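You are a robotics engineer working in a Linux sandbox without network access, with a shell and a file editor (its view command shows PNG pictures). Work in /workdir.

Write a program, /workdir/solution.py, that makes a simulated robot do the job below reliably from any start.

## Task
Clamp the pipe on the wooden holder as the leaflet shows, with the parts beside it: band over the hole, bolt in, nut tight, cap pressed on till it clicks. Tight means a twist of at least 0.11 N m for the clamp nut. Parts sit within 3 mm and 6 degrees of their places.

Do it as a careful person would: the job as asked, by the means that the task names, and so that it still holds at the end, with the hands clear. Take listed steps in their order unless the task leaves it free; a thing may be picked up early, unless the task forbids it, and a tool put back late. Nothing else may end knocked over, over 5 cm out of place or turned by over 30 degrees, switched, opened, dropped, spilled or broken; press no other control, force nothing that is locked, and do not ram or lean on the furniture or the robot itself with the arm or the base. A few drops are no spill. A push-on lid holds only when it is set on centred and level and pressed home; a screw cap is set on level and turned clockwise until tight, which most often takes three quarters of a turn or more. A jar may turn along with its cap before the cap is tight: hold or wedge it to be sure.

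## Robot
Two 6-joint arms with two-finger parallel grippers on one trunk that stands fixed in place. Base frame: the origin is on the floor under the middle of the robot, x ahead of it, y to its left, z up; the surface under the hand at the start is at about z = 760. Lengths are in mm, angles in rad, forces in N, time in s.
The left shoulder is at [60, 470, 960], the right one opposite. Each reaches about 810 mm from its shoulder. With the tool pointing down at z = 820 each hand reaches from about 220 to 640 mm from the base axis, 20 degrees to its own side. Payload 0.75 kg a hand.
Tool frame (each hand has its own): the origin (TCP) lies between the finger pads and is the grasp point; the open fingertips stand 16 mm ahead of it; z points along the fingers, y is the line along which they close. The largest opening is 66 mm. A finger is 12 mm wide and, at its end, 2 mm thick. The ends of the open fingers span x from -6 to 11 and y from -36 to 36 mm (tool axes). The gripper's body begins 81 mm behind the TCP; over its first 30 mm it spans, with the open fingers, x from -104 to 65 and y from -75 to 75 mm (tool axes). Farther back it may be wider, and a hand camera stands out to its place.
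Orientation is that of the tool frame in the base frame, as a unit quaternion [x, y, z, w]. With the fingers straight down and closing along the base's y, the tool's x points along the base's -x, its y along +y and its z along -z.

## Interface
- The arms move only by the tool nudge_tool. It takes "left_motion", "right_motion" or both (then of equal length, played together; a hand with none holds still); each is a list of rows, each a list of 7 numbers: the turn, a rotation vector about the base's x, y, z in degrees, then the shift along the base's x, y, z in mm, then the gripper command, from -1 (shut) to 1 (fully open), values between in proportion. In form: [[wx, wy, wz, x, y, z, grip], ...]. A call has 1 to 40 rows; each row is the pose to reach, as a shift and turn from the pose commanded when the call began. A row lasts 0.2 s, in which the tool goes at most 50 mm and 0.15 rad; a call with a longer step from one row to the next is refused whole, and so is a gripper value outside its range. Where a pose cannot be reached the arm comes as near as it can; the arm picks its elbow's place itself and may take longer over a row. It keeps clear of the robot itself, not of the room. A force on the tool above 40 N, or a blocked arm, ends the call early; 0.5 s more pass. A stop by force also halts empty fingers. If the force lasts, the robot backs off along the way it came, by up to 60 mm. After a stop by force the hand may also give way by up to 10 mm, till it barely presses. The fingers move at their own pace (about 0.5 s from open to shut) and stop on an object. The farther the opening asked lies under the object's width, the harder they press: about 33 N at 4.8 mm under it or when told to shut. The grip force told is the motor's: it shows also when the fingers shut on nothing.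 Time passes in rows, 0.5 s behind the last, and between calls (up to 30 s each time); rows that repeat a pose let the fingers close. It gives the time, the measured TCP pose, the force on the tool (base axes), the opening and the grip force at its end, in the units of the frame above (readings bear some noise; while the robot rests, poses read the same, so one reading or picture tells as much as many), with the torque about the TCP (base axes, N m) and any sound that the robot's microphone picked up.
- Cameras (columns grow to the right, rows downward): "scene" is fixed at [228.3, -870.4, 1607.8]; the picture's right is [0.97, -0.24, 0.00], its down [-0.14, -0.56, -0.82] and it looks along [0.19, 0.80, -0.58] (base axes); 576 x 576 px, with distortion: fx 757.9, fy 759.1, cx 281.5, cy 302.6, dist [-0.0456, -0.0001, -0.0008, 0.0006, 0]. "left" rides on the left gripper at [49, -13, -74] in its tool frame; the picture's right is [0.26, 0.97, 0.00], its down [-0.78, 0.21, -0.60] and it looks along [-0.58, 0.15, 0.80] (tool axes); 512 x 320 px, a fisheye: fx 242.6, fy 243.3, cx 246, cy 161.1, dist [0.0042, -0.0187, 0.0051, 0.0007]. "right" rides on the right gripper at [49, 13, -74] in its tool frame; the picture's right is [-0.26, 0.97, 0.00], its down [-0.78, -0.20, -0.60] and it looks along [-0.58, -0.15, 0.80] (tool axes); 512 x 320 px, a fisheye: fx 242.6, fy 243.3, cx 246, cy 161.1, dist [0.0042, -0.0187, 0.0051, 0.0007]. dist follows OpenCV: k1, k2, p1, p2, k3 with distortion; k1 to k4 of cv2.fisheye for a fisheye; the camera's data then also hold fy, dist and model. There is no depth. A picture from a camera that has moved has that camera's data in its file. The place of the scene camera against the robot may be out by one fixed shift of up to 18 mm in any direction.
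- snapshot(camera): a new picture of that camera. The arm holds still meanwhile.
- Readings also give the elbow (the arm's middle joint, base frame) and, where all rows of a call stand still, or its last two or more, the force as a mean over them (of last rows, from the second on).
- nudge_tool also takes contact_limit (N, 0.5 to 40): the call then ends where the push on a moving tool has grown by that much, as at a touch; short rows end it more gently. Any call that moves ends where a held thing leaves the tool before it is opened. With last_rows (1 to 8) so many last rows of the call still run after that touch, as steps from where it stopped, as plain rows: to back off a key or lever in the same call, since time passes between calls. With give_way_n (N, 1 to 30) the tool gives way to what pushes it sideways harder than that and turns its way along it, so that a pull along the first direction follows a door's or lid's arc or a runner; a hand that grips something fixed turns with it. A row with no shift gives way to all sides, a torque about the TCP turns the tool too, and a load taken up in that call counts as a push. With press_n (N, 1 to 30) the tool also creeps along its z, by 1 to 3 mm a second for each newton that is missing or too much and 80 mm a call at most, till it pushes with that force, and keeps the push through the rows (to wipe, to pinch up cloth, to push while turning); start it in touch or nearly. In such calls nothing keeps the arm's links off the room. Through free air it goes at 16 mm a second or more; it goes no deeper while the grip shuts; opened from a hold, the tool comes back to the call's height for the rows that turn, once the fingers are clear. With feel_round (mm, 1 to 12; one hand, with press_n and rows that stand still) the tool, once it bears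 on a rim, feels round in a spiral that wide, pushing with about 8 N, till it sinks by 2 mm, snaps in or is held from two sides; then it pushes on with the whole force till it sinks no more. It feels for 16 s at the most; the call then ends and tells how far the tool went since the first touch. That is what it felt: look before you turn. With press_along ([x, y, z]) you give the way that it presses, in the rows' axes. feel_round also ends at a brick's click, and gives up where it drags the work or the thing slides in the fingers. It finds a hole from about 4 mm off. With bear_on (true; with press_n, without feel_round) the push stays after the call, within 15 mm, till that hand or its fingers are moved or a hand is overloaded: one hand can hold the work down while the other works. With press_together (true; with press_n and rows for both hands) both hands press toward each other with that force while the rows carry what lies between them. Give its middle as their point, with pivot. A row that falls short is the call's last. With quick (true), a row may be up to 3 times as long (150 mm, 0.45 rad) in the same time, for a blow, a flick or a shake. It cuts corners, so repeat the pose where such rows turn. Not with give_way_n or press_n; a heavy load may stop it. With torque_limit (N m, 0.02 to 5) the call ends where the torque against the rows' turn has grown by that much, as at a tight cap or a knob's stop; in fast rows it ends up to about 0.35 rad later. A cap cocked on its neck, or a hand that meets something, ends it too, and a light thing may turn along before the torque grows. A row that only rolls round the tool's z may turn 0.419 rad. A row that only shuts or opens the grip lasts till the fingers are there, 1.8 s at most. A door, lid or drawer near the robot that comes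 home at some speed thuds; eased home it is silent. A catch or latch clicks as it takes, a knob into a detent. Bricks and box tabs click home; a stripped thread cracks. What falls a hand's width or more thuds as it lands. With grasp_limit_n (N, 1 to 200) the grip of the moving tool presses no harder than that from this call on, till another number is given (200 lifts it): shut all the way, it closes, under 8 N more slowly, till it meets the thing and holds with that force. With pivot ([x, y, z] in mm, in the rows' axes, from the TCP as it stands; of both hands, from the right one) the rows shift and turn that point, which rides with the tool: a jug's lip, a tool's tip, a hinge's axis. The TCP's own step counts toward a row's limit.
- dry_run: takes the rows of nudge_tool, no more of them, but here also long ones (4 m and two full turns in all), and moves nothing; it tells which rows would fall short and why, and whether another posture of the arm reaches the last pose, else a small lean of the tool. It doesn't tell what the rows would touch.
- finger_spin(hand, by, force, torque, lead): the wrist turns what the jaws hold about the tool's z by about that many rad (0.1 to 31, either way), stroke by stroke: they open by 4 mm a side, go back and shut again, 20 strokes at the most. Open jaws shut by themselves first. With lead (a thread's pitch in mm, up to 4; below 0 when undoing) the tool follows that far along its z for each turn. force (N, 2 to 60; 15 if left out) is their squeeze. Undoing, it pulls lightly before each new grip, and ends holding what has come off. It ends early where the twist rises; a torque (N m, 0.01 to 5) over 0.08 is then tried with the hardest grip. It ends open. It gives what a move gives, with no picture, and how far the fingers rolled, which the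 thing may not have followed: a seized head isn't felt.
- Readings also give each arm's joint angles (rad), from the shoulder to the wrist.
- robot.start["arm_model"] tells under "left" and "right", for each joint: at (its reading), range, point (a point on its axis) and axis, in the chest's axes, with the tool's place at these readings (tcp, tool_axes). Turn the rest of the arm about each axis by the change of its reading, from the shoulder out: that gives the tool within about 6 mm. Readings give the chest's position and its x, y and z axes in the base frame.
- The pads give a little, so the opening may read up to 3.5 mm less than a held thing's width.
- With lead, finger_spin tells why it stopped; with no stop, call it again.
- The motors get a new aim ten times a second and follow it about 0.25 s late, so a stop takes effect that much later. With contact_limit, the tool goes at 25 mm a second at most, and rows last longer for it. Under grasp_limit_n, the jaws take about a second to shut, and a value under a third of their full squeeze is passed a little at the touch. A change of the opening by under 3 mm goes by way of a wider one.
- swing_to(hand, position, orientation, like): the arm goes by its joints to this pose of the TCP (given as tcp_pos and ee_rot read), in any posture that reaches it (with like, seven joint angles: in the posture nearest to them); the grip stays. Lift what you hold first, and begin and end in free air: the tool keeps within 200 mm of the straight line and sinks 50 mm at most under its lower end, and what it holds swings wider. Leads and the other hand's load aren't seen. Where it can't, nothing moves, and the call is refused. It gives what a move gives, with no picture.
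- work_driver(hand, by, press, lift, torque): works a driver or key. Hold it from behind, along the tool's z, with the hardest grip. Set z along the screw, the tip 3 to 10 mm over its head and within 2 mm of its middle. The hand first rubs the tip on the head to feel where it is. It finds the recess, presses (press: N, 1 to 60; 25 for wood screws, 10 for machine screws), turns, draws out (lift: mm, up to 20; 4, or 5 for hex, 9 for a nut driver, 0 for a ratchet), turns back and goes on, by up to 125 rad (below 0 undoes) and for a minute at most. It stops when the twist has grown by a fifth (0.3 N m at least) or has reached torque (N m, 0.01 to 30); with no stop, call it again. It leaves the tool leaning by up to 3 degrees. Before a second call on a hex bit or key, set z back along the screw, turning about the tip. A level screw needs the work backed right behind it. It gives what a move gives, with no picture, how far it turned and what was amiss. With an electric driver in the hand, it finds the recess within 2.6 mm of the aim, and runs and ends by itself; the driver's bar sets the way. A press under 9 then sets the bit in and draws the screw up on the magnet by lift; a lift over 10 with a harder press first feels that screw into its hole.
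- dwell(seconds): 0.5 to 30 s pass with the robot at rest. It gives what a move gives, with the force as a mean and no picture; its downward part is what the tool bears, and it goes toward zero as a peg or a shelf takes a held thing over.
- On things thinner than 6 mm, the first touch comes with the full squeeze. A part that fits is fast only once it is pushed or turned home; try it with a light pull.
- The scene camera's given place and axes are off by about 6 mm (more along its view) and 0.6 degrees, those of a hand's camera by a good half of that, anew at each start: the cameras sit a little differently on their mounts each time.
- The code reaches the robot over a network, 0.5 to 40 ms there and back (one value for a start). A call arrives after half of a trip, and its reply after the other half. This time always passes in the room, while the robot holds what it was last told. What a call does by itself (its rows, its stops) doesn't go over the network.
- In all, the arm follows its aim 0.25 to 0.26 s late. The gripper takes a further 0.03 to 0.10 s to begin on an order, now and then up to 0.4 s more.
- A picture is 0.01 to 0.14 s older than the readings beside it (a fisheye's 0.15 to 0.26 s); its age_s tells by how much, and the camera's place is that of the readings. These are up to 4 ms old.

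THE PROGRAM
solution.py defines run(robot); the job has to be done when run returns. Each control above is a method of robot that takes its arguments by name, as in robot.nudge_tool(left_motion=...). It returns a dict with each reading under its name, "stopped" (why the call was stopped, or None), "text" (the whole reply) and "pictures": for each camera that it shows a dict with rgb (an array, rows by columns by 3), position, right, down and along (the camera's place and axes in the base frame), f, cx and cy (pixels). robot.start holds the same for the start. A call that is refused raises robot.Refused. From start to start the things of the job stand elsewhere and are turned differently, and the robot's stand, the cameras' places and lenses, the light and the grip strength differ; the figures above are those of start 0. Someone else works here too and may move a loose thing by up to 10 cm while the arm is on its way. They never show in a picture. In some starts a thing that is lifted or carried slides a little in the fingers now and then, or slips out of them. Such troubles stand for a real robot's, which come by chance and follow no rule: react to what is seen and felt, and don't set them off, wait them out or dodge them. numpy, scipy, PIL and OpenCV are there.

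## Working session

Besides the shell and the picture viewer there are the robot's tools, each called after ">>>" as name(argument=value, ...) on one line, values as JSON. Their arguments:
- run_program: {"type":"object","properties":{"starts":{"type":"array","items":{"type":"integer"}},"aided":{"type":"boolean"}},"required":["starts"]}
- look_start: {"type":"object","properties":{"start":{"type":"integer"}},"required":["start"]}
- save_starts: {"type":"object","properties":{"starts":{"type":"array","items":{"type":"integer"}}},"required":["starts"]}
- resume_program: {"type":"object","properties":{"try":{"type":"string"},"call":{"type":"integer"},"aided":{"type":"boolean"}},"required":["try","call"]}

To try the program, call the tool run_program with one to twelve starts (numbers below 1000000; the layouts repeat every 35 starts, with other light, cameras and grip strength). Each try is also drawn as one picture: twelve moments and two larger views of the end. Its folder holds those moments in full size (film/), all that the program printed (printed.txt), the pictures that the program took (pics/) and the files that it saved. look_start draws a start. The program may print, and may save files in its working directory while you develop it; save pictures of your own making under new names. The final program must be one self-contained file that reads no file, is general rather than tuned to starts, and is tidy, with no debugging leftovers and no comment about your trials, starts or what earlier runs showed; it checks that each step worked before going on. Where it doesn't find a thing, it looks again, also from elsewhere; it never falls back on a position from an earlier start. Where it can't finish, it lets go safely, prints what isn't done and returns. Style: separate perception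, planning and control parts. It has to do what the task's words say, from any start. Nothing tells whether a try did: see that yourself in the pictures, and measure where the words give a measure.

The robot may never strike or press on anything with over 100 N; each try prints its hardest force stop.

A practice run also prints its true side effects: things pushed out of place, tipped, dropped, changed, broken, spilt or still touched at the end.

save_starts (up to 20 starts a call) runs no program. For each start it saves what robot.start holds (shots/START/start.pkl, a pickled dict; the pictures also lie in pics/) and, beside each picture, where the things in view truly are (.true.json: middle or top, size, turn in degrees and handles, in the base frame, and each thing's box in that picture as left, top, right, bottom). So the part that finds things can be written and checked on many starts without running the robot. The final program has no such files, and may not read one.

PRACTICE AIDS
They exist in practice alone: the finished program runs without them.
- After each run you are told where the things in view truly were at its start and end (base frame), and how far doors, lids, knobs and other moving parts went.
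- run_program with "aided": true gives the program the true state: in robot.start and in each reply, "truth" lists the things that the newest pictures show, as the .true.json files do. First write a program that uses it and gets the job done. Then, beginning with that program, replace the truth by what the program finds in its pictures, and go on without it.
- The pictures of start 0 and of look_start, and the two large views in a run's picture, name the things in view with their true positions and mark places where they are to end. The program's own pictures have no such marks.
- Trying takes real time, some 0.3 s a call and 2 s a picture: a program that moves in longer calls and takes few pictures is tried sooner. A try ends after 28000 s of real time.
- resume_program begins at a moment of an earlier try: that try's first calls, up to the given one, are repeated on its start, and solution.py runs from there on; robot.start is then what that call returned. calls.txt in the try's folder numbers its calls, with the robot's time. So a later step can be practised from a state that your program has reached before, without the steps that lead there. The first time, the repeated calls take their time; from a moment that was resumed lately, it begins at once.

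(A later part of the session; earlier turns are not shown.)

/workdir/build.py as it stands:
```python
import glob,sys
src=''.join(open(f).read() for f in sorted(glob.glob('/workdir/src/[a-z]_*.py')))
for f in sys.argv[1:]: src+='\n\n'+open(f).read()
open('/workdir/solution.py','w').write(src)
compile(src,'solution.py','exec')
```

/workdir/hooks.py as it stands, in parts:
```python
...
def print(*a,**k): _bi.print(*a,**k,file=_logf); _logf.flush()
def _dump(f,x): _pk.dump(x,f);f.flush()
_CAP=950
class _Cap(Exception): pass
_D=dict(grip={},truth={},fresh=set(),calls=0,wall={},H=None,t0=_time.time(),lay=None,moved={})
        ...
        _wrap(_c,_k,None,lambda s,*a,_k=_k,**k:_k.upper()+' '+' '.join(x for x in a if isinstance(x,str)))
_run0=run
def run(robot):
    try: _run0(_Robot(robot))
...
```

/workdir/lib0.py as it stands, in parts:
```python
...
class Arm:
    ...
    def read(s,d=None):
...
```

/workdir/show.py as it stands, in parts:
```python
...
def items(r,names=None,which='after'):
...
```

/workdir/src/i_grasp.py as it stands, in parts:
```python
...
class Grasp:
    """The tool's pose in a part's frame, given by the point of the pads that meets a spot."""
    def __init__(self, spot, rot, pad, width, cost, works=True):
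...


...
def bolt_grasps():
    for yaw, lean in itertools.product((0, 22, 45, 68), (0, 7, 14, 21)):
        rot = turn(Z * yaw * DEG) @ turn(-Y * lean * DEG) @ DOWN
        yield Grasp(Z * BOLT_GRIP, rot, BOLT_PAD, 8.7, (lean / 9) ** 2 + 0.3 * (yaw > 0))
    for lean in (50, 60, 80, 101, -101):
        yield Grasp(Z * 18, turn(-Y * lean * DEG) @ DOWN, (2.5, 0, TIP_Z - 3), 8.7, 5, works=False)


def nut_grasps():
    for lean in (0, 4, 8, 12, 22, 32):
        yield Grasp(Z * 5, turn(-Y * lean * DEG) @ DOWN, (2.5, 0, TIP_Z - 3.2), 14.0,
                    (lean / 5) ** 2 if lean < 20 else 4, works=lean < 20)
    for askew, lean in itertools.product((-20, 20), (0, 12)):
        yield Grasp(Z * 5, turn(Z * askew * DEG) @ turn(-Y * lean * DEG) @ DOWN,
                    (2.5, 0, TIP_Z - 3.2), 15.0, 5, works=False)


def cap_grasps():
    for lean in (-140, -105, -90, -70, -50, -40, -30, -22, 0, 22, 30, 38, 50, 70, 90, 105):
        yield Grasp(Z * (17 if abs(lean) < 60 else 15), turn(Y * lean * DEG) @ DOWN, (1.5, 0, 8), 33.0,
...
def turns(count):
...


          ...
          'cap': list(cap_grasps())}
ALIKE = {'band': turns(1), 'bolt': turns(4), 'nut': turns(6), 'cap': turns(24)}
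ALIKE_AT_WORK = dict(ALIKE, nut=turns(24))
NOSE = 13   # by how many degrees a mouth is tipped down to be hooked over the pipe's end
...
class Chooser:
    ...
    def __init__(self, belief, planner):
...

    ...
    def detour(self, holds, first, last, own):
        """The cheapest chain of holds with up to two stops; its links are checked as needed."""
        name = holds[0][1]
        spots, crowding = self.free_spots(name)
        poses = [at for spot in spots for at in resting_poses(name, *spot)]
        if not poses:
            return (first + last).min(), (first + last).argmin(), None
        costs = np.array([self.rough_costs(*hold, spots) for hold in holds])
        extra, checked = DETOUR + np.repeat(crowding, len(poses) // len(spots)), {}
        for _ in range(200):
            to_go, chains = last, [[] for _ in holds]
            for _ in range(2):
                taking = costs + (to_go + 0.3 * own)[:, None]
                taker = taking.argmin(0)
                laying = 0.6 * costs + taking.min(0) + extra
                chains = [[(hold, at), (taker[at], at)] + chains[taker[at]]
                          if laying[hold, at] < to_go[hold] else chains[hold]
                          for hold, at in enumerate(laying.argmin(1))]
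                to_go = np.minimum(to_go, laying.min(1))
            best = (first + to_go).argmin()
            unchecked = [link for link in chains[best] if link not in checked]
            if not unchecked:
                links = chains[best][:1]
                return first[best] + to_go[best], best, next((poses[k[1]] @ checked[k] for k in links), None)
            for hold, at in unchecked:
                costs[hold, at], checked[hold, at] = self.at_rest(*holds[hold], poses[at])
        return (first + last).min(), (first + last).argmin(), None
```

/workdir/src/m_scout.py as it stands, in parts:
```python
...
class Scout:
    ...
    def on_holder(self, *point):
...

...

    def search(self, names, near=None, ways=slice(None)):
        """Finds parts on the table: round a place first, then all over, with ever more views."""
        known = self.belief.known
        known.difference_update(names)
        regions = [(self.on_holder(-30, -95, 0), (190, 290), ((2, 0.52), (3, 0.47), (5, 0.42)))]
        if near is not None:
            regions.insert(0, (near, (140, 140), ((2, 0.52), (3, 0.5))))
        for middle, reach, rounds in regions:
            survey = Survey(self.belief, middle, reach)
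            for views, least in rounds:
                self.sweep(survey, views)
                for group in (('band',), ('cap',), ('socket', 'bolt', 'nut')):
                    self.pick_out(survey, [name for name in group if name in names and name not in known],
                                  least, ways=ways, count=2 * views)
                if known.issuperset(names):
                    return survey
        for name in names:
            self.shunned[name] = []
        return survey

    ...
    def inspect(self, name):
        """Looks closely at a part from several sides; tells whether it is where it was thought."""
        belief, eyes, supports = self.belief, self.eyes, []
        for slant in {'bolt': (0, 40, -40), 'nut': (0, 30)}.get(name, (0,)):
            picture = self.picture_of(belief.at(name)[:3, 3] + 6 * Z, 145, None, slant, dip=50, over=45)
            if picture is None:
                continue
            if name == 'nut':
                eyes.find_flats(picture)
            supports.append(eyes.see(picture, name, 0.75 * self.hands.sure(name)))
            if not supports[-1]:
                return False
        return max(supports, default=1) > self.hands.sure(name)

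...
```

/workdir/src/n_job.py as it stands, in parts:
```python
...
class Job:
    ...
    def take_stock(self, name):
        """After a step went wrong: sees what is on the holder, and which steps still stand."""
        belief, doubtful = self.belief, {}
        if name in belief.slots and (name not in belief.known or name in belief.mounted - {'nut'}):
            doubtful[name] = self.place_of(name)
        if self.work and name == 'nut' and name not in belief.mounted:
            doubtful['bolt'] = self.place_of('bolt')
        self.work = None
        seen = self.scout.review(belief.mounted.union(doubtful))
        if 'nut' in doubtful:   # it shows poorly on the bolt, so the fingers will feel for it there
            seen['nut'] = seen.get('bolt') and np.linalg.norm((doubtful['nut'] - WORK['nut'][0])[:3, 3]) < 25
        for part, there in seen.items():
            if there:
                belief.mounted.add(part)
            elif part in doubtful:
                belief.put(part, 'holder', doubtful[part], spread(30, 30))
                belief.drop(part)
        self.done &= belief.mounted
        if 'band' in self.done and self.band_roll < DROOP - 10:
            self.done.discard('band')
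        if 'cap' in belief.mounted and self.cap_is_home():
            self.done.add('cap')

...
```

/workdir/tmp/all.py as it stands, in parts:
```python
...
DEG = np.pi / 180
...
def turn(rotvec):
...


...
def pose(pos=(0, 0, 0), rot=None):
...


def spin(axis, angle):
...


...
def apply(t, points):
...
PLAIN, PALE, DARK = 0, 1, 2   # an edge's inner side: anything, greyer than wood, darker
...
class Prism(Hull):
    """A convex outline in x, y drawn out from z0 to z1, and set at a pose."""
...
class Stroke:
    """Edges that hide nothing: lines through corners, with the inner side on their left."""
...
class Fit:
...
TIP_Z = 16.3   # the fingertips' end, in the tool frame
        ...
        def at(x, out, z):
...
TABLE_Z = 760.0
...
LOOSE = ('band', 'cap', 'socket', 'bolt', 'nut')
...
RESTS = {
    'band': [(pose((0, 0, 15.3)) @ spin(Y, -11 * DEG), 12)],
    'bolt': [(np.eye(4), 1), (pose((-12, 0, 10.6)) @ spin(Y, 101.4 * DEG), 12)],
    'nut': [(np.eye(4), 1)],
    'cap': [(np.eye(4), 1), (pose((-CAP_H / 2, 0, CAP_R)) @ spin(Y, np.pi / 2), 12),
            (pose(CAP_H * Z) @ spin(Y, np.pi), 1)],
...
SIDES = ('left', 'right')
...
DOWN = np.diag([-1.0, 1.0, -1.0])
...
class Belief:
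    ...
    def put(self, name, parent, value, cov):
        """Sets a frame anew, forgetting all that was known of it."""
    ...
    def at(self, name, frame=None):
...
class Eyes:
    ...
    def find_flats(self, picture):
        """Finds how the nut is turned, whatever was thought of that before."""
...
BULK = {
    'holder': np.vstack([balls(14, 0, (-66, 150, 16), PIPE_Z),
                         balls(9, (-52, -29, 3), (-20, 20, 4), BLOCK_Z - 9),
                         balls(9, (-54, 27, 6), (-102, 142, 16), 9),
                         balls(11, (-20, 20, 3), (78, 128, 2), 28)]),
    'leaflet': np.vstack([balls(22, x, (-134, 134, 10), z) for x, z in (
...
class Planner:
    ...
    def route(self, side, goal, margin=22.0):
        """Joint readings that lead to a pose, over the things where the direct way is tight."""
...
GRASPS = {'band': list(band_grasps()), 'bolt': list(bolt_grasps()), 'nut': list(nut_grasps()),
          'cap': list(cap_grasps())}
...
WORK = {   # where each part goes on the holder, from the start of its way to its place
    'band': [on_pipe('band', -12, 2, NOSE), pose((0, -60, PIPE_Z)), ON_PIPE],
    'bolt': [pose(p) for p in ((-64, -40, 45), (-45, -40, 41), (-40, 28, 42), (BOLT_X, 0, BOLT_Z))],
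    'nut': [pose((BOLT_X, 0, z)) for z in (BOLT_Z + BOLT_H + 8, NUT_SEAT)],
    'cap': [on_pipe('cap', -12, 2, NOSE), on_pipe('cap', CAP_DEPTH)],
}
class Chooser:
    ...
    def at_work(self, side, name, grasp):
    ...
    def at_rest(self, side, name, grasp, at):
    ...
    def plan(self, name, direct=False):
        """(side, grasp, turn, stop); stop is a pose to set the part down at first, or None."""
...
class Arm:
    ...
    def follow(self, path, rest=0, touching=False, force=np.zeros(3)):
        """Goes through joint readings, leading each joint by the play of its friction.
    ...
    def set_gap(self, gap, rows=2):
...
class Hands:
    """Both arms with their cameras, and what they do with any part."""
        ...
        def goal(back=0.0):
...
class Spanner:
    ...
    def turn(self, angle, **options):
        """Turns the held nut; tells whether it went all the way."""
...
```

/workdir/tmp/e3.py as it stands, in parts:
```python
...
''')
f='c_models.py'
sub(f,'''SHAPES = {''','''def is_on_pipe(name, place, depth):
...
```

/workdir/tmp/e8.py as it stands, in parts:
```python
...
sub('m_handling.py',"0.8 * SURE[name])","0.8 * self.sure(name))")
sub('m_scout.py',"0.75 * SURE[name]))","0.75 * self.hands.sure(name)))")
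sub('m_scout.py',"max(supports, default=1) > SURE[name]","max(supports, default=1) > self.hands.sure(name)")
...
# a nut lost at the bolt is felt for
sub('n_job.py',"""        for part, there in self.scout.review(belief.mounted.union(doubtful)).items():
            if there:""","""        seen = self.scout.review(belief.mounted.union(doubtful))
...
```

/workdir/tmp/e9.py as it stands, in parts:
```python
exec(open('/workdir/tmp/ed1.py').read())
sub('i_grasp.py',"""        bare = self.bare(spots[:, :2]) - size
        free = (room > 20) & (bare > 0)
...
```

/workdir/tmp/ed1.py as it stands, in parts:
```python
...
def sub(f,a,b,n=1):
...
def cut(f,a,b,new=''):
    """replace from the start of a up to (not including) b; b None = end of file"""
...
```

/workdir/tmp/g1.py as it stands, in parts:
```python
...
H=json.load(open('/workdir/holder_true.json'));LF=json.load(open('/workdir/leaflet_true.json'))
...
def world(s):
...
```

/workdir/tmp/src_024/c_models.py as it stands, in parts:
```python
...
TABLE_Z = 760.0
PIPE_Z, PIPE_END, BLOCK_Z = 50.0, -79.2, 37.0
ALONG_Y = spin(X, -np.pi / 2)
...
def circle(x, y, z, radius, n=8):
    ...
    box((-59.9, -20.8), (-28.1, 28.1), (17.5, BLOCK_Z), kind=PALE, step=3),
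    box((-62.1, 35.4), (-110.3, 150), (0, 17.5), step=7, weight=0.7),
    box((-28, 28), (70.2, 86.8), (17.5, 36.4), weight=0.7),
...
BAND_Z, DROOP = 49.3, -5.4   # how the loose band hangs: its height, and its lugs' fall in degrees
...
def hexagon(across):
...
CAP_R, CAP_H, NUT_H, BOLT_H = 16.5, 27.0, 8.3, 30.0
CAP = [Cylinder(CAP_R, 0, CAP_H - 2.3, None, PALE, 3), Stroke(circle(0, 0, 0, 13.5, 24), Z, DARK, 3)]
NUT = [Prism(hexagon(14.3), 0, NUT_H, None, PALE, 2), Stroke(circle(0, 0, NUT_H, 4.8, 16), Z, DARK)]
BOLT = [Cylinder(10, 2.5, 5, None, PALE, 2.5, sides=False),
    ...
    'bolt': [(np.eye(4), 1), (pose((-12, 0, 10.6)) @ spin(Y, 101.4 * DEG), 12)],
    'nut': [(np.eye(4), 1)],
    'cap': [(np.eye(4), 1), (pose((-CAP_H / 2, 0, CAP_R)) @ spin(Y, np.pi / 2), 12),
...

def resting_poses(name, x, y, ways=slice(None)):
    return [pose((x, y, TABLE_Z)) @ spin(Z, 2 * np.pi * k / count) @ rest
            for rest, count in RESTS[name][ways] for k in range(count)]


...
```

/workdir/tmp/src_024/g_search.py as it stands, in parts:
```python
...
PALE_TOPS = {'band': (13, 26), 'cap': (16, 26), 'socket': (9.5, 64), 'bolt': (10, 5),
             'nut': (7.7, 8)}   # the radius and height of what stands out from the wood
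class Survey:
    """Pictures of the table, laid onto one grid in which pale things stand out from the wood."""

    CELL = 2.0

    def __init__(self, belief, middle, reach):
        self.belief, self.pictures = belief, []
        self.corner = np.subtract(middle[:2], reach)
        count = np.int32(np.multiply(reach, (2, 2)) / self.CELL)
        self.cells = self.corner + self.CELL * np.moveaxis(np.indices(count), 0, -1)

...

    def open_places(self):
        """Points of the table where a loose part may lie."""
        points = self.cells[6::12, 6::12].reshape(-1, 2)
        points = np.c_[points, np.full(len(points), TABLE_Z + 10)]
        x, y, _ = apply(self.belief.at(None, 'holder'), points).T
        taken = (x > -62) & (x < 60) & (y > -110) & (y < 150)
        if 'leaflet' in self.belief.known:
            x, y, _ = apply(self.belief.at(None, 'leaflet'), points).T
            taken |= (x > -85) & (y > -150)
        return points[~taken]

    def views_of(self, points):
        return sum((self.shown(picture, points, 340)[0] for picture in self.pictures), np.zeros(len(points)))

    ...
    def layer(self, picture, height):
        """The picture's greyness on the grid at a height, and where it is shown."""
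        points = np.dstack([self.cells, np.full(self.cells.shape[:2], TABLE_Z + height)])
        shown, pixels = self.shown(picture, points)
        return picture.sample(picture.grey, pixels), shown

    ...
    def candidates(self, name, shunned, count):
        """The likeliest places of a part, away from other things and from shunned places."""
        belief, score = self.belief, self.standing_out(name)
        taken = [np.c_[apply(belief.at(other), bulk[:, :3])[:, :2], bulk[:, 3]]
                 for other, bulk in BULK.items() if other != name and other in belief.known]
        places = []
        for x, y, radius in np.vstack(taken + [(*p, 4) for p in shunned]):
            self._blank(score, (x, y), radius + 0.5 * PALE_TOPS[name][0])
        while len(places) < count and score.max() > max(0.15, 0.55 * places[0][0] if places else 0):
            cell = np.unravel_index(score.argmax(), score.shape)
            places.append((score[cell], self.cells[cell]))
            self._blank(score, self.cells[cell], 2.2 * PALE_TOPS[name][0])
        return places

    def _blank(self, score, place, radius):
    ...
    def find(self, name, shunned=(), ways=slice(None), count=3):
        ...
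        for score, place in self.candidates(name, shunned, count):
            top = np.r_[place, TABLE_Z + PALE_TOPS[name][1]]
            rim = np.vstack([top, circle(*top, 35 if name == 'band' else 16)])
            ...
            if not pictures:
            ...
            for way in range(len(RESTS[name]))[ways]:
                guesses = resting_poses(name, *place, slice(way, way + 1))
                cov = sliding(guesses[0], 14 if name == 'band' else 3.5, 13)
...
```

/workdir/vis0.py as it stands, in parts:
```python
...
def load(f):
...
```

View /workdir/tmp/a.png

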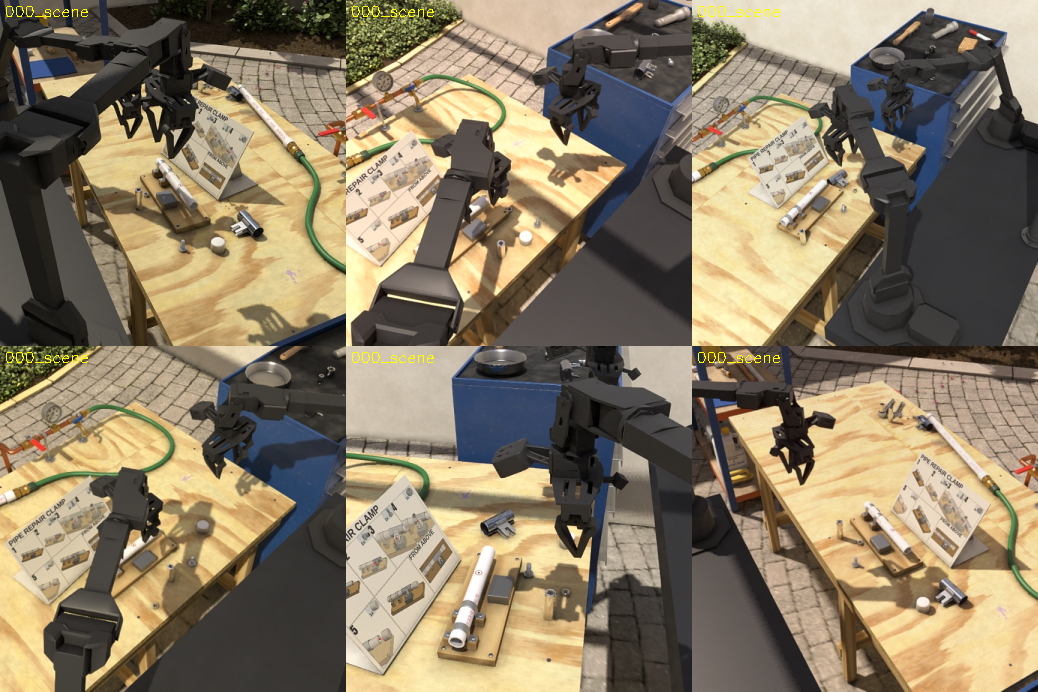

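```bash
cd /workdir/tmp && cat > g3.py <<'EOF'
from g1 import *
for s,p,yaw in (('19',(-104,-198),129),('2',(-92,-135),-135),('19',(-132,-160),-112)):
    B,A,P,C=world(s);n='bolt'
    B.put('band',None,B.at('holder')@WORK['band'][-1],np.eye(6))
    B.put(n,None,pose((*(np.array(p)+H[s][:2]),TABLE_Z))@spin(Z,yaw*DEG)@RESTS[n][1][0],np.eye(6))
    print({k:(B.at(k,'holder')[:2,3]).round() for k in LOOSE})
    holds=[(side,n,g) for side in SIDES for g in GRASPS[n]]
    print(np.array([C.at_rest(*h,B.at(n))[0] for h in holds]).reshape(2,-1)[:,16:])
    print(np.array([C.at_work(*h)[0] for h in holds]).reshape(2,-1).min(1))
    calls=[0];f=C.at_rest
    def g(*a): calls[0]+=1;return f(*a)
    C.at_rest=g;print(C.plan(n),calls)
EOF
../py g3.py
```

```text
{'band': array([0., 0.]), 'cap': array([-151.,  -80.]), 'socket': array([-136.,   -5.]), 'bolt': array([ -96., -207.]), 'nut': array([ -51., -122.])}
[[ inf  inf  inf  inf  inf]
 [ inf  inf 0.6  0.71 0.34]]
[0.02 0.02]
None [609]
{'band': array([0., 0.]), 'cap': array([-148., -188.]), 'socket': array([-135.,   26.]), 'bolt': array([ -84., -127.]), 'nut': array([-160.,  -38.])}
[[ inf  inf  inf  inf  inf]
 [ inf  inf  inf  inf 0.03]]
[0.43 1.33]
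None [588]
{'band': array([0., 0.]), 'cap': array([-151.,  -80.]), 'socket': array([-136.,   -5.]), 'bolt': array([-128., -149.]), 'nut': array([ -51., -122.])}
[[ inf  inf  inf  inf  inf]
 [ inf  inf 5.15 1.17 0.12]]
[0.02 0.02]
None [608]
```

```bash
cd /workdir && cat > tmp/e10.py <<'EOF'
exec(open('/workdir/tmp/ed1.py').read())
sub('i_grasp.py',"""        for _ in range(200):
            to_go""","""        unsure = np.full(costs.shape, 0.02)   # unchecked links get dearer, so that the search comes to an end
        for _ in range(300):
            to_go""")
sub('i_grasp.py',"""            for hold, at in unchecked:
                costs[hold, at], checked[hold, at] = self.at_rest(*holds[hold], poses[at])
""","""            for link in unchecked:
                costs[link], checked[link] = self.at_rest(*holds[link[0]], poses[link[1]])
                unsure[link] = 0
            costs += unsure
""")
EOF
python3 tmp/e10.py; cd tmp; ../py g3.py | grep -v "^\[\|^ \[\|^{" | cut -c1-100 | grep -v "^ "; (../py g2.py bolt 1 1 > o1.txt &  ../py g1.py > o2.txt; wait); cat o1.txt o2.txt
```

```text
('right', <dev.Grasp object at 0x7f60cf53f7e0>, array([[1., 0., 0., 0.],
('right', <dev.Grasp object at 0x7f60cf53f8c0>, array([[-1., -0.,  0.,  0.],
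('right', <dev.Grasp object at 0x7f60cf53f8c0>, array([[-1., -0.,  0.,  0.],
16 [-167. -104.]  -33 r17 q0.84 >[-150  -90] l0 q1.08 1s
17 [-100.  -34.]   52 NONE 0s
 8 [-127.  -29.]  110 l20 q1.29 >[-160  144]LYING l17 q1.76 >[-150  -90] l1 q1.03 1s
25 [ -79. -159.]   -6 NONE 0s
11 [-169.  -49.] -171 l17 q2.05 >[-150   60] l0 q2.02 1s
31 [ -92. -206.]  118 r17 q1.54 >[-150  -30] l10 q1.35 1s
15 [-140.  -54.]  132 r17 q0.96 >[   0 -360] r10 q1.97 1s
31 [ -97. -219.]  -57 r17 q1.83 >[-150  -30] l10 q1.35 1s
33 [-99. -78.] -134 r20 q1.59 >[-120 -312]LYING r17 q1.89 >[ -30 -300] r1 q1.99 2s
18 [-133. -125.]   59 r19 q1.13 >[-130 -366]LYING r17 q1.33 >[-150  -90] l0 q1.26 1s
19 [-115. -155.]  -19 r17 q1.30 >[   0 -360] r10 q1.97 1s
15 [-127.  -34.]  150 r17 q1.12 >[   0 -360] r10 q1.97 1s
34 [-111.  -89.]   -4 l19 q1.40 >[-150   12]LYING l17 q1.32 >[-150   60] l0 q2.02 1s
24 [-100. -138.]  -74 r17 q1.40 >[-150 -150] l9 q0.85 1s
31 [ -58. -269.]  -74 r17 q1.90 >[-150  -30] l10 q1.35 1s
27 [-132.  -79.]  -39 NONE 0s
33 [ -89. -115.]  171 r17 q1.98 >[ -30 -300] r1 q1.99 1s
 7 [-102.  -47.]    8 r19 q1.17 >[-160 -336]LYING r17 q1.68 >[-150    0] l10 q1.50 2s
18 [-131.  -63.] -108 l19 q1.32 >[-160  144]LYING l17 q1.85 >[-150 -120] l0 q1.08 2s
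10 [-101.  -76.]  -50 l19 q0.86 >[-160  144]LYING l17 q1.62 >[-150 -120] l1 q0.99 2s
30 [-125.   28.]    1 l19 q1.52 >[-150   72]LYING l17 q1.10 >[-150 -120] l1 q0.99 2s
22 [-191. -189.]  170 r17 q1.49 >[-150 -150] l0 q1.01 1s
27 [-131.  -49.] -105 l17 q0.77 >[-150   90] l0 q1.97 1s
 9 [ -23. -183.]  -71 r17 q1.07 >[-150  -90] l0 q1.08 1s
none 3
 0 [517. 110.] | r22 q0.75 >[-150 -270] l42 q0.96 >[-150  150] l38 q2.04 w0.79 c2.8 | l0 q1.17 w0.76 c0.7 | l1 q0.79 w1.04 c0.0 | r5 q1.16 w1.09 c1.5 2s
 1 [517. 110.] | r13 q1.10 >[-150 -210] l38 q1.12 w0.79 c2.8 | l2 q0.80 w1.10 c0.1 | l0 q1.13 w0.92 c0.1 | r5 q1.27 w1.09 c1.5 2s
 2 [517.  10.] | r27 q1.07 >[-120 -330] r20 q1.59 w0.82 c2.7 | r11 q1.48 w0.70 c1.3 | l3 q1.10 w0.65 c1.7 | r11 q1.14 w1.08 c1.9 2s
 3 [517. 110.] | r14 q0.95 >[-150 -240] l38 q0.89 w0.79 c2.8 | r0 q0.96 >[-150 -120] l1 q0.99 w0.95 c0.1 | l0 q1.53 w0.92 c0.1 | r5 q1.30 w1.09 c1.5 2s
 4 [567. 210.] | r49 q0.85 >[-150 -150] l38 q1.37 w0.88 c2.0 | l0 q1.56 w0.99 c0.0 | l7 q1.73 >[-150  -30] l0 q1.60 w1.06 c0.0 | r11 q1.09 >[-136 -210]LYING l14 q1.07 w0.93 c1.3 2s
 5 [467.  10.] | r12 q1.63 w0.79 c2.3 | r14 q1.62 w0.74 c3.1 | r2 q1.96 w0.68 c1.3 | r11 q1.15 w1.38 c2.1 1s
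 6 [467. -40.] | r12 q1.07 w1.07 c1.3 | r9 q1.87 w0.90 c0.1 | l6 q1.07 >[-150   90] r1 q0.84 w0.93 c0.1 | r10 q1.12 w1.56 c2.6 1s
 7 [467.  10.] | r14 q1.25 w0.99 c1.5 | l10 q1.01 w0.85 c0.3 | l1 q1.43 w0.68 c1.2 | r11 q1.26 w1.38 c2.1 1s
 8 [467.  60.] | r16 q0.97 w0.86 c3.1 | l1 q1.20 w0.90 c0.2 | r7 q1.30 >[-150  -60] l0 q1.15 w0.94 c0.0 | r10 q1.05 w1.30 c2.5 1s
 9 [517. 110.] | r48 q1.10 >[-150 -210] l38 q1.13 w0.79 c2.8 | l2 q0.88 w1.10 c0.1 | l1 q1.44 w1.04 c0.0 | r5 q1.16 w1.09 c1.5 2s
10 [517. 110.] | r14 q1.02 >[ -30 -210] l44 q0.87 >[-150  150] l38 q2.04 w0.79 c2.8 | l0 q1.00 w0.76 c0.7 | r1 q1.39 >[-150  -90] l0 q1.09 w0.92 c0.1 | r5 q1.12 w1.09 c1.5 3s
11 [517. 210.] | l33 q0.81 w1.10 c1.3 | l0 q1.71 w1.28 c0.0 | l0 q1.34 w1.35 c0.0 | r11 q1.09 >[-157 -168]LYING l2 q1.13 w1.22 c0.7 2s
12 [517.  60.] | r27 q1.13 >[-120 -360] r22 q1.41 w0.70 c6.0 | r0 q1.65 >[-150 -120] l10 q0.93 w0.93 c0.1 | l1 q0.92 w0.72 c0.9 | r11 q1.18 w1.11 c2.1 2s
13 [467.  60.] | r20 q1.30 w0.89 c2.1 | r0 q1.19 >[-150  -90] l1 q1.03 w0.90 c0.2 | l0 q1.43 w0.94 c0.0 | r11 q1.15 w1.22 c2.0 1s
14 [517. 210.] | l35 q0.83 w1.29 c2.5 | l0 q1.34 w1.28 c0.0 | l0 q1.54 w1.35 c0.0 | l11 q1.18 >[-150   14]LYING l2 q1.87 w1.22 c0.7 1s
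15 [467.  10.] | r12 q1.97 w0.79 c2.3 | l10 q1.26 w0.85 c0.3 | l1 q1.19 w0.68 c1.2 | r11 q1.69 w1.38 c2.1 1s
16 [517. 110.] | r29 q1.02 >[-150  -30] l38 q1.84 w0.79 c2.8 | l1 q0.94 w0.95 c0.1 | l0 q1.81 w0.92 c0.1 | r5 q1.24 w1.09 c1.5 2s
17 [517.  60.] | r12 q1.06 >[-120 -360] r22 q1.25 w0.70 c6.0 | l10 q1.31 w0.93 c0.1 | l1 q1.51 w0.72 c0.9 | r11 q1.24 w1.11 c2.1 2s
18 [467. 110.] | r29 q0.93 >[ -30 -210] l36 q0.82 w0.97 c1.4 | l0 q0.97 w1.08 c0.0 | l0 q1.73 w1.21 c0.0 | r11 q1.17 w1.19 c2.2 2s
19 [467.  10.] | r15 q1.55 w0.97 c1.4 | r10 q1.95 w0.75 c0.7 | r2 q1.50 w0.68 c1.3 | r11 q1.41 w1.38 c2.1 1s
21 [517.  60.] | r22 q1.02 w0.70 c6.0 | l6 q0.79 w0.90 c0.3 | r0 q1.22 >[-180  -90] l1 q0.92 w0.72 c0.9 | r11 q1.30 w1.11 c2.1 1s
22 [517. 160.] | r18 q1.06 >[-150 -300] l36 q0.82 w0.85 c2.1 | l1 q0.85 w1.21 c0.0 | l0 q0.87 w1.17 c0.0 | r5 q1.00 w0.80 c4.1 2s
23 [517.  60.] | r22 q1.75 w0.70 c6.0 | l2 q1.16 w0.75 c2.2 | l1 q1.74 w0.72 c0.9 | r5 q1.15 w1.10 c1.5 1s
24 [517. 110.] | r48 q1.09 >[-150   30] l38 q1.85 w0.79 c2.8 | r0 q1.10 >[-150 -150] l9 q0.85 w1.01 c0.0 | l0 q1.01 w0.92 c0.1 | r5 q1.28 w1.09 c1.5 2s
25 [567. 160.] | r22 q0.91 >[ -30 -210] l40 q0.66 w0.91 c3.1 | l1 q1.10 w0.92 c0.1 | l0 q1.69 w0.82 c0.3 | l4 q1.29 >[-162  143]LYING l2 q1.92 w0.98 c0.8 4s
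26 [517. 110.] | r20 q0.95 >[ -30 -210] l44 q0.87 >[-150  120] l38 q1.94 w0.79 c2.8 | l0 q1.04 w0.76 c0.7 | l1 q1.11 w1.04 c0.0 | r5 q1.15 w1.09 c1.5 2s
27 [517. 160.] | r20 q0.87 >[-150 -240] l38 q1.00 w1.05 c1.7 | l0 q1.60 w1.07 c0.0 | l0 q1.26 w1.17 c0.0 | r5 q1.14 w0.80 c4.1 2s
28 [467.  60.] | r20 q1.21 w0.89 c2.1 | r0 q1.15 >[-150  -30] l1 q1.40 w0.90 c0.2 | l0 q0.89 w0.94 c0.0 | r11 q1.21 w1.22 c2.0 2s
29 [517. 110.] | r9 q1.06 >[-150 -300] l49 q0.93 >[-150  150] l38 q2.26 w0.79 c2.8 | l1 q0.74 w0.95 c0.1 | l0 q1.57 w0.92 c0.1 | r5 q1.28 w1.09 c1.5 3s
30 [517. 110.] | r9 q1.01 >[-150 -150] l38 q1.46 w0.79 c2.8 | l0 q1.54 w0.76 c0.7 | l0 q1.30 w0.92 c0.1 | r5 q1.28 w1.09 c1.5 1s
31 [467.  10.] | r14 q1.28 w0.99 c1.5 | r10 q2.11 w0.75 c0.7 | l1 q1.42 w0.68 c1.2 | r11 q1.70 w1.38 c2.1 1s
32 [467. 110.] | r9 q1.09 >[-150 -150] l33 q1.11 w0.94 c1.4 | l0 q1.43 w1.08 c0.0 | l0 q1.12 w1.21 c0.0 | r5 q1.31 w1.18 c1.5 2s
33 [467. -40.] | r10 q1.00 w1.20 c2.6 | r9 q1.85 w0.90 c0.1 | r0 q0.98 w0.79 c0.5 | r11 q1.21 w1.50 c2.1 1s
34 [517. 210.] | l31 q0.79 w0.89 c1.5 | l0 q1.61 w1.28 c0.0 | l0 q1.09 w1.35 c0.0 | r11 q1.23 >[-157 -168]LYING l2 q1.13 w1.22 c0.7 1s
```

```bash
cd /workdir && cat > tmp/e11.py <<'EOF'
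exec(open('/workdir/tmp/ed1.py').read())
cut('i_grasp.py',"    for lean in (50, 60, 80, 101, -101):","\n\ndef nut_grasps","""    for yaw, lean in itertools.product((0, -17, 17), (50, 60, 80, 101, 120, -80, -101, -120)):
        rot = turn(Z * yaw * DEG) @ turn(-Y * lean * DEG) @ DOWN
        yield Grasp(Z * 18, rot, (2.5, 0, TIP_Z - (2 if yaw else 3)), 8.7, 8 if yaw else 5, works=False)
""")
EOF
python3 tmp/e11.py; sed -n 28,40p src/i_grasp.py; cd tmp; (../py g2.py bolt 1 1 > o1.txt &  ../py g2.py bolt 1 2 > o2.txt; wait); cat o1.txt o2.txt | cut -c1-100 | grep -E "NONE|none|[5-9]s$"; grep -c LYING o1.txt o2.txt
```

```text
def bolt_grasps():
    for yaw, lean in itertools.product((0, 22, 45, 68), (0, 7, 14, 21)):
        rot = turn(Z * yaw * DEG) @ turn(-Y * lean * DEG) @ DOWN
        yield Grasp(Z * BOLT_GRIP, rot, BOLT_PAD, 8.7, (lean / 9) ** 2 + 0.3 * (yaw > 0))
    for yaw, lean in itertools.product((0, -17, 17), (50, 60, 80, 101, 120, -80, -101, -120)):
        rot = turn(Z * yaw * DEG) @ turn(-Y * lean * DEG) @ DOWN
        yield Grasp(Z * 18, rot, (2.5, 0, TIP_Z - (2 if yaw else 3)), 8.7, 8 if yaw else 5, works=False)


def nut_grasps():
    for lean in (0, 4, 8, 12, 22, 32):
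        yield Grasp(Z * 5, turn(-Y * lean * DEG) @ DOWN, (2.5, 0, TIP_Z - 3.2), 14.0,
none 0
none 0
o1.txt:12
o2.txt:16
```

```bash
cd /workdir && cat > tmp/e12.py <<'EOF'
exec(open('/workdir/tmp/ed1.py').read())
# --- a nut on its side
sub('c_models.py',"NUT = [Prism(hexagon(14.3), 0, NUT_H, None, PALE, 2), Stroke(circle(0, 0, NUT_H, 4.8, 16), Z, DARK)]",
"NUT = [Prism(hexagon(14.3), 0, NUT_H, None, PALE, 2), *(Stroke(circle(0, 0, z, 4.8, 16), Z, DARK) for z in (0, NUT_H))]")
sub('c_models.py',"    'nut': [(np.eye(4), 1)],","    'nut': [(np.eye(4), 1), (pose((0, NUT_H / 2, 7.15)) @ spin(X, np.pi / 2), 12)],")
sub('c_models.py',"PIPE_Z, PIPE_END, BLOCK_Z = 50.0, -79.2, 37.0","PIPE_Z, PIPE_END, BLOCK_Z, BOARD_Z = 50.0, -79.2, 37.0, 17.5")
sub('c_models.py',"(17.5, ","(BOARD_Z, ",0)
sub('c_models.py',"(0, 17.5)","(0, BOARD_Z)")
sub('i_grasp.py',"""                    (2.5, 0, TIP_Z - 3.2), 15.0, 5, works=False)
""","""                    (2.5, 0, TIP_Z - 3.2), 15.0, 5, works=False)
    for lean in (38, 45):   # across its corners, to lay down a nut that stands on its side
        yield Grasp(Z * 5, turn(Z * np.pi / 2) @ turn(-Y * lean * DEG) @ DOWN, (4.5, 0, TIP_Z - 2.2), 15.2, 12,
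                    works=False)
""")
sub('i_grasp.py',"""ALIKE = {'band': turns(1), 'bolt': turns(4), 'nut': turns(6), 'cap': turns(24)}
""","""ALIKE = {'band': turns(1), 'bolt': turns(4), 'cap': turns(24),
         'nut': np.vstack([turns(6), pose(NUT_H * Z) @ spin(X, np.pi) @ turns(6)])}
""")
sub('m_scout.py',"""            if name == 'nut':
                eyes.find_flats(picture)""","""            if name == 'nut' and belief.at(name)[2, 2] > 0.9:
                eyes.find_flats(picture)""")
# --- parts on the board
sub('g_search.py','''    """Pictures of the table, laid onto one grid in which pale things stand out from the wood."""
''','''    """Pictures of the table or the board, laid onto one grid in which pale things stand out from the wood."""
''')
sub('g_search.py',"""    def __init__(self, belief, middle, reach):
        self.belief, self.pictures = belief, []
""","""    def __init__(self, belief, middle, reach, on_board=False):
        self.belief, self.pictures, self.on_board = belief, [], on_board
        self.floor = TABLE_Z + BOARD_Z * on_board
""")
cut('g_search.py',"    def open_places(self):","    def views_of",'''    def over_board(self, places):
        holder = self.belief.at('holder')
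        return np.all(np.abs((places - holder[:2, 3]) @ holder[:2, :2] - (-13, 20)) < (50, 131), -1)

    def open_places(self):
        """Points where a loose part may lie."""
        places = self.cells[6::12, 6::12].reshape(-1, 2)
        points = np.c_[places, np.full(len(places), self.floor + 10)]
        taken = self.over_board(places) != self.on_board
        if not self.on_board:
            taken |= self.over_board(places - (25, 0))
        if 'leaflet' in self.belief.known:
            x, y, _ = apply(self.belief.at(None, 'leaflet'), points).T
            taken |= (x > -85) & (y > -150)
        return points[~taken]

''')
sub('g_search.py',"self.cells.shape[:2], TABLE_Z + height)","self.cells.shape[:2], self.floor + height)")
sub('g_search.py',"""        taken = [np.c_[apply(belief.at(other), bulk[:, :3])[:, :2], bulk[:, 3]]
                 for other, bulk in BULK.items() if other != name and other in belief.known]
        places = []
        for x, y, radius in np.vstack(taken + [(*p, 4) for p in shunned]):
            self._blank(score, (x, y), radius + 0.5 * PALE_TOPS[name][0])
""","""        score[self.over_board(self.cells) != self.on_board] = 0
        taken = [np.c_[apply(belief.at(other), bulk[:, :3]), bulk[:, 3]]
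                 for other, bulk in BULK.items() if other != name and other in belief.known]
        places = []
        for x, y, z, radius in np.vstack(taken + [(*p, self.floor, 4) for p in shunned]):
            if z + radius > self.floor + 3:
                self._blank(score, (x, y), radius + 0.5 * PALE_TOPS[name][0])
""")
sub('g_search.py',"np.r_[place, TABLE_Z + PALE_TOPS[name][1]]","np.r_[place, self.floor + PALE_TOPS[name][1]]")
sub('g_search.py',"guesses = resting_poses(name, *place, slice(way, way + 1))","guesses = resting_poses(name, *place, self.floor, slice(way, way + 1))")
sub('c_models.py',"""def resting_poses(name, x, y, ways=slice(None)):
    return [pose((x, y, TABLE_Z))""","""def resting_poses(name, x, y, z=TABLE_Z, ways=slice(None)):
    return [pose((x, y, z))""")
cut('m_scout.py',"    def search(self, names","            for views, least in rounds:",'''    def search(self, names, near=None, ways=slice(None)):
        """Finds loose parts: round a place first, then on the board, then all over with ever more views."""
        known = self.belief.known
        known.difference_update(names)
        regions = [((self.on_holder(-30, -95, 0), (190, 290)), ((2, 0.52), (3, 0.47), (5, 0.42)))]
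        if near is not None:
            regions[:0] = [((near, (140, 140)), ((2, 0.52), (3, 0.5))),
                           ((self.on_holder(-13, 20, 0), (70, 150), True), ((3, 0.5),))]
        for region, rounds in regions:
            survey = Survey(self.belief, *region)
''')
# --- a band left aside is brought back first when the bolt was lost
sub('n_job.py',"""        if 'band' in self.done and self.band_roll < DROOP - 10:
            self.done.discard('band')
""","""        if 'band' in self.done and (self.band_roll < DROOP - 10
                                    or self.band_y < -10 and 'bolt' not in belief.known):
            self.done.discard('band')
""")
EOF
python3 tmp/e12.py; grep -n "resting_poses" src/*.py | cut -c1-150; python3 lint.py | grep -v "unknown attribute"; cd tmp;  ../py g2.py nut 1 1 | cut -c1-100
```

```text
src/c_models.py:165:def resting_poses(name, x, y, z=TABLE_Z, ways=slice(None)):
src/g_search.py:117:                guesses = resting_poses(name, *place, self.floor, slice(way, way + 1))
src/i_grasp.py:129:        tools = np.array(resting_poses(name, 0, 0))[:, None] @ ALIKE[name] @ grasp.at
src/i_grasp.py:160:        poses = [at for spot in spots for at in resting_poses(name, *spot)]
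src/i_grasp.py:189:        poses = [at for spot in spots for at in resting_poses(name, *spot)]
unused globals ['run']
unused methods []
unused attrs []
lines 2724 longest 119
16 [-92.  40.]  162 NONE 0s
17 [-140.   48.]  118 NONE 0s
 8 [ -32. -184.]   91 NONE 0s
13 [-126.  -16.]  104 NONE 0s
 4 [-91.  18.]  -86 NONE 0s
10 [ -90. -220.]   -5 NONE 0s
 3 [-121.  131.]    6 NONE 0s
34 [-139. -129.]  100 NONE 0s
12 [-122.  -68.] -158 NONE 0s
21 [ -83. -177.]  122 NONE 0s
19 [-94. -83.]   66 NONE 0s
17 [-168.  100.]  130 NONE 0s
29 [-99.  41.] -177 NONE 0s
30 [-144.  -33.]  121 NONE 0s
34 [-127. -127.]  110 NONE 0s
 9 [-96.  35.] -171 NONE 0s
16 [-100.  102.]  -92 NONE 0s
23 [-133.   44.]  119 NONE 0s
10 [ -81. -234.]  -45 NONE 0s
 2 [-182.  -15.] -116 NONE 0s
19 [-111. -150.]  -28 NONE 0s
13 [-112.   -4.]  132 NONE 0s
10 [ -83. -213.]   16 NONE 0s
22 [-125.  -65.]  -92 NONE 0s
none 24
```

```bash
cd /workdir && sed -i 's/for lean in (38, 45):   # across/for lean in (48, 53):   # across/' src/i_grasp.py && cd tmp && ../py g2.py nut 1 1 | cut -c1-100
```

```text
16 [-92.  40.]  162 l11 q1.05 >[-150  120] l0 q1.93 0s
17 [-140.   48.]  118 l10 q1.55 >[-150   90] l1 q1.73 0s
 8 [ -32. -184.]   91 r11 q1.81 >[-150  -90] l0 q0.94 0s
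13 [-126.  -16.]  104 l11 q1.49 >[-150  -30] l0 q1.33 1s
 4 [-91.  18.]  -86 l11 q1.98 >[-150 -120] l0 q1.25 1s
10 [ -90. -220.]   -5 r11 q1.80 >[-150  -60] l0 q1.26 1s
 3 [-121.  131.]    6 l11 q2.15 >[-150  -30] l0 q1.40 1s
34 [-139. -129.]  100 l11 q1.65 >[-150   30] l0 q1.95 1s
12 [-122.  -68.] -158 r11 q1.31 >[-150   60] l1 q1.64 1s
21 [ -83. -177.]  122 r11 q1.96 >[-150   60] l1 q1.62 0s
19 [-94. -83.]   66 NONE 0s
17 [-168.  100.]  130 l11 q1.65 >[-150   90] l1 q1.73 1s
29 [-99.  41.] -177 l11 q1.90 >[-150  120] l0 q1.93 1s
30 [-144.  -33.]  121 l11 q1.38 >[-150  -30] l0 q1.40 0s
34 [-127. -127.]  110 l11 q1.51 >[-150   30] l0 q1.95 1s
 9 [-96.  35.] -171 NONE 0s
16 [-100.  102.]  -92 l11 q2.14 >[-150  120] l0 q1.93 1s
23 [-133.   44.]  119 l11 q1.51 >[-150    0] l1 q1.36 1s
10 [ -81. -234.]  -45 NONE 0s
 2 [-182.  -15.] -116 r11 q1.09 >[-150  -60] l3 q0.96 1s
19 [-111. -150.]  -28 r11 q2.24 >[-150  120] l1 q1.81 1s
13 [-112.   -4.]  132 l11 q1.13 >[-150  -30] l0 q1.33 1s
10 [ -83. -213.]   16 l11 q0.98 >[-150  -60] l0 q1.26 1s
22 [-125.  -65.]  -92 l11 q1.80 >[-150  -90] l0 q1.36 1s
none 3
```

```bash
cd /workdir && python3 - <<'EOF'
s=open('hooks.py').read()
s=s.replace("_CAP=950","_CAP=1150")
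s=s.replace("_run0=run\n","""_go0=Hands.go
def _go(self,side,goal):
    arm=self.arms[side];drops=_D.setdefault('drops',_json.load(open('/workdir/drops.json')).get(str(_D['lay']),{}))
    how=drops.pop(arm.holding,None) if arm.holding else None
    if how is not None:
        print('DROP',arm.holding,how,'#%d'%_D['calls'])
        if isinstance(how,list):
            B=self.belief;path=self.planner.route(side,pose(apply(B.at('holder'),how)-(goal@B.at(arm.holding,side))[:3,3])@goal);k=len(path)
        else:
            path=self.planner.route(side,goal);k=max(1,int(len(path)*how))
        arm.follow(path[:k]);arm.grip=float(2*(arm.gap+12)/66-1);arm.follow(path[k-1:k+3]);arm.set_gap(0,3)
    _go0(self,side,goal)
Hands.go=_go
_run0=run
""")
open('hooks.py','w').write(s)
import json
json.dump({'13':{'bolt':[-42,-72,55],'cap':.5},'16':{'nut':[-42,60,70],'band':.6},'19':{'nut':.5,'cap':.6},'23':{'bolt':.5,'nut':.9}},open('drops.json','w'))
EOF
python3 build.py hooks.py
```

```text
(no output)
```

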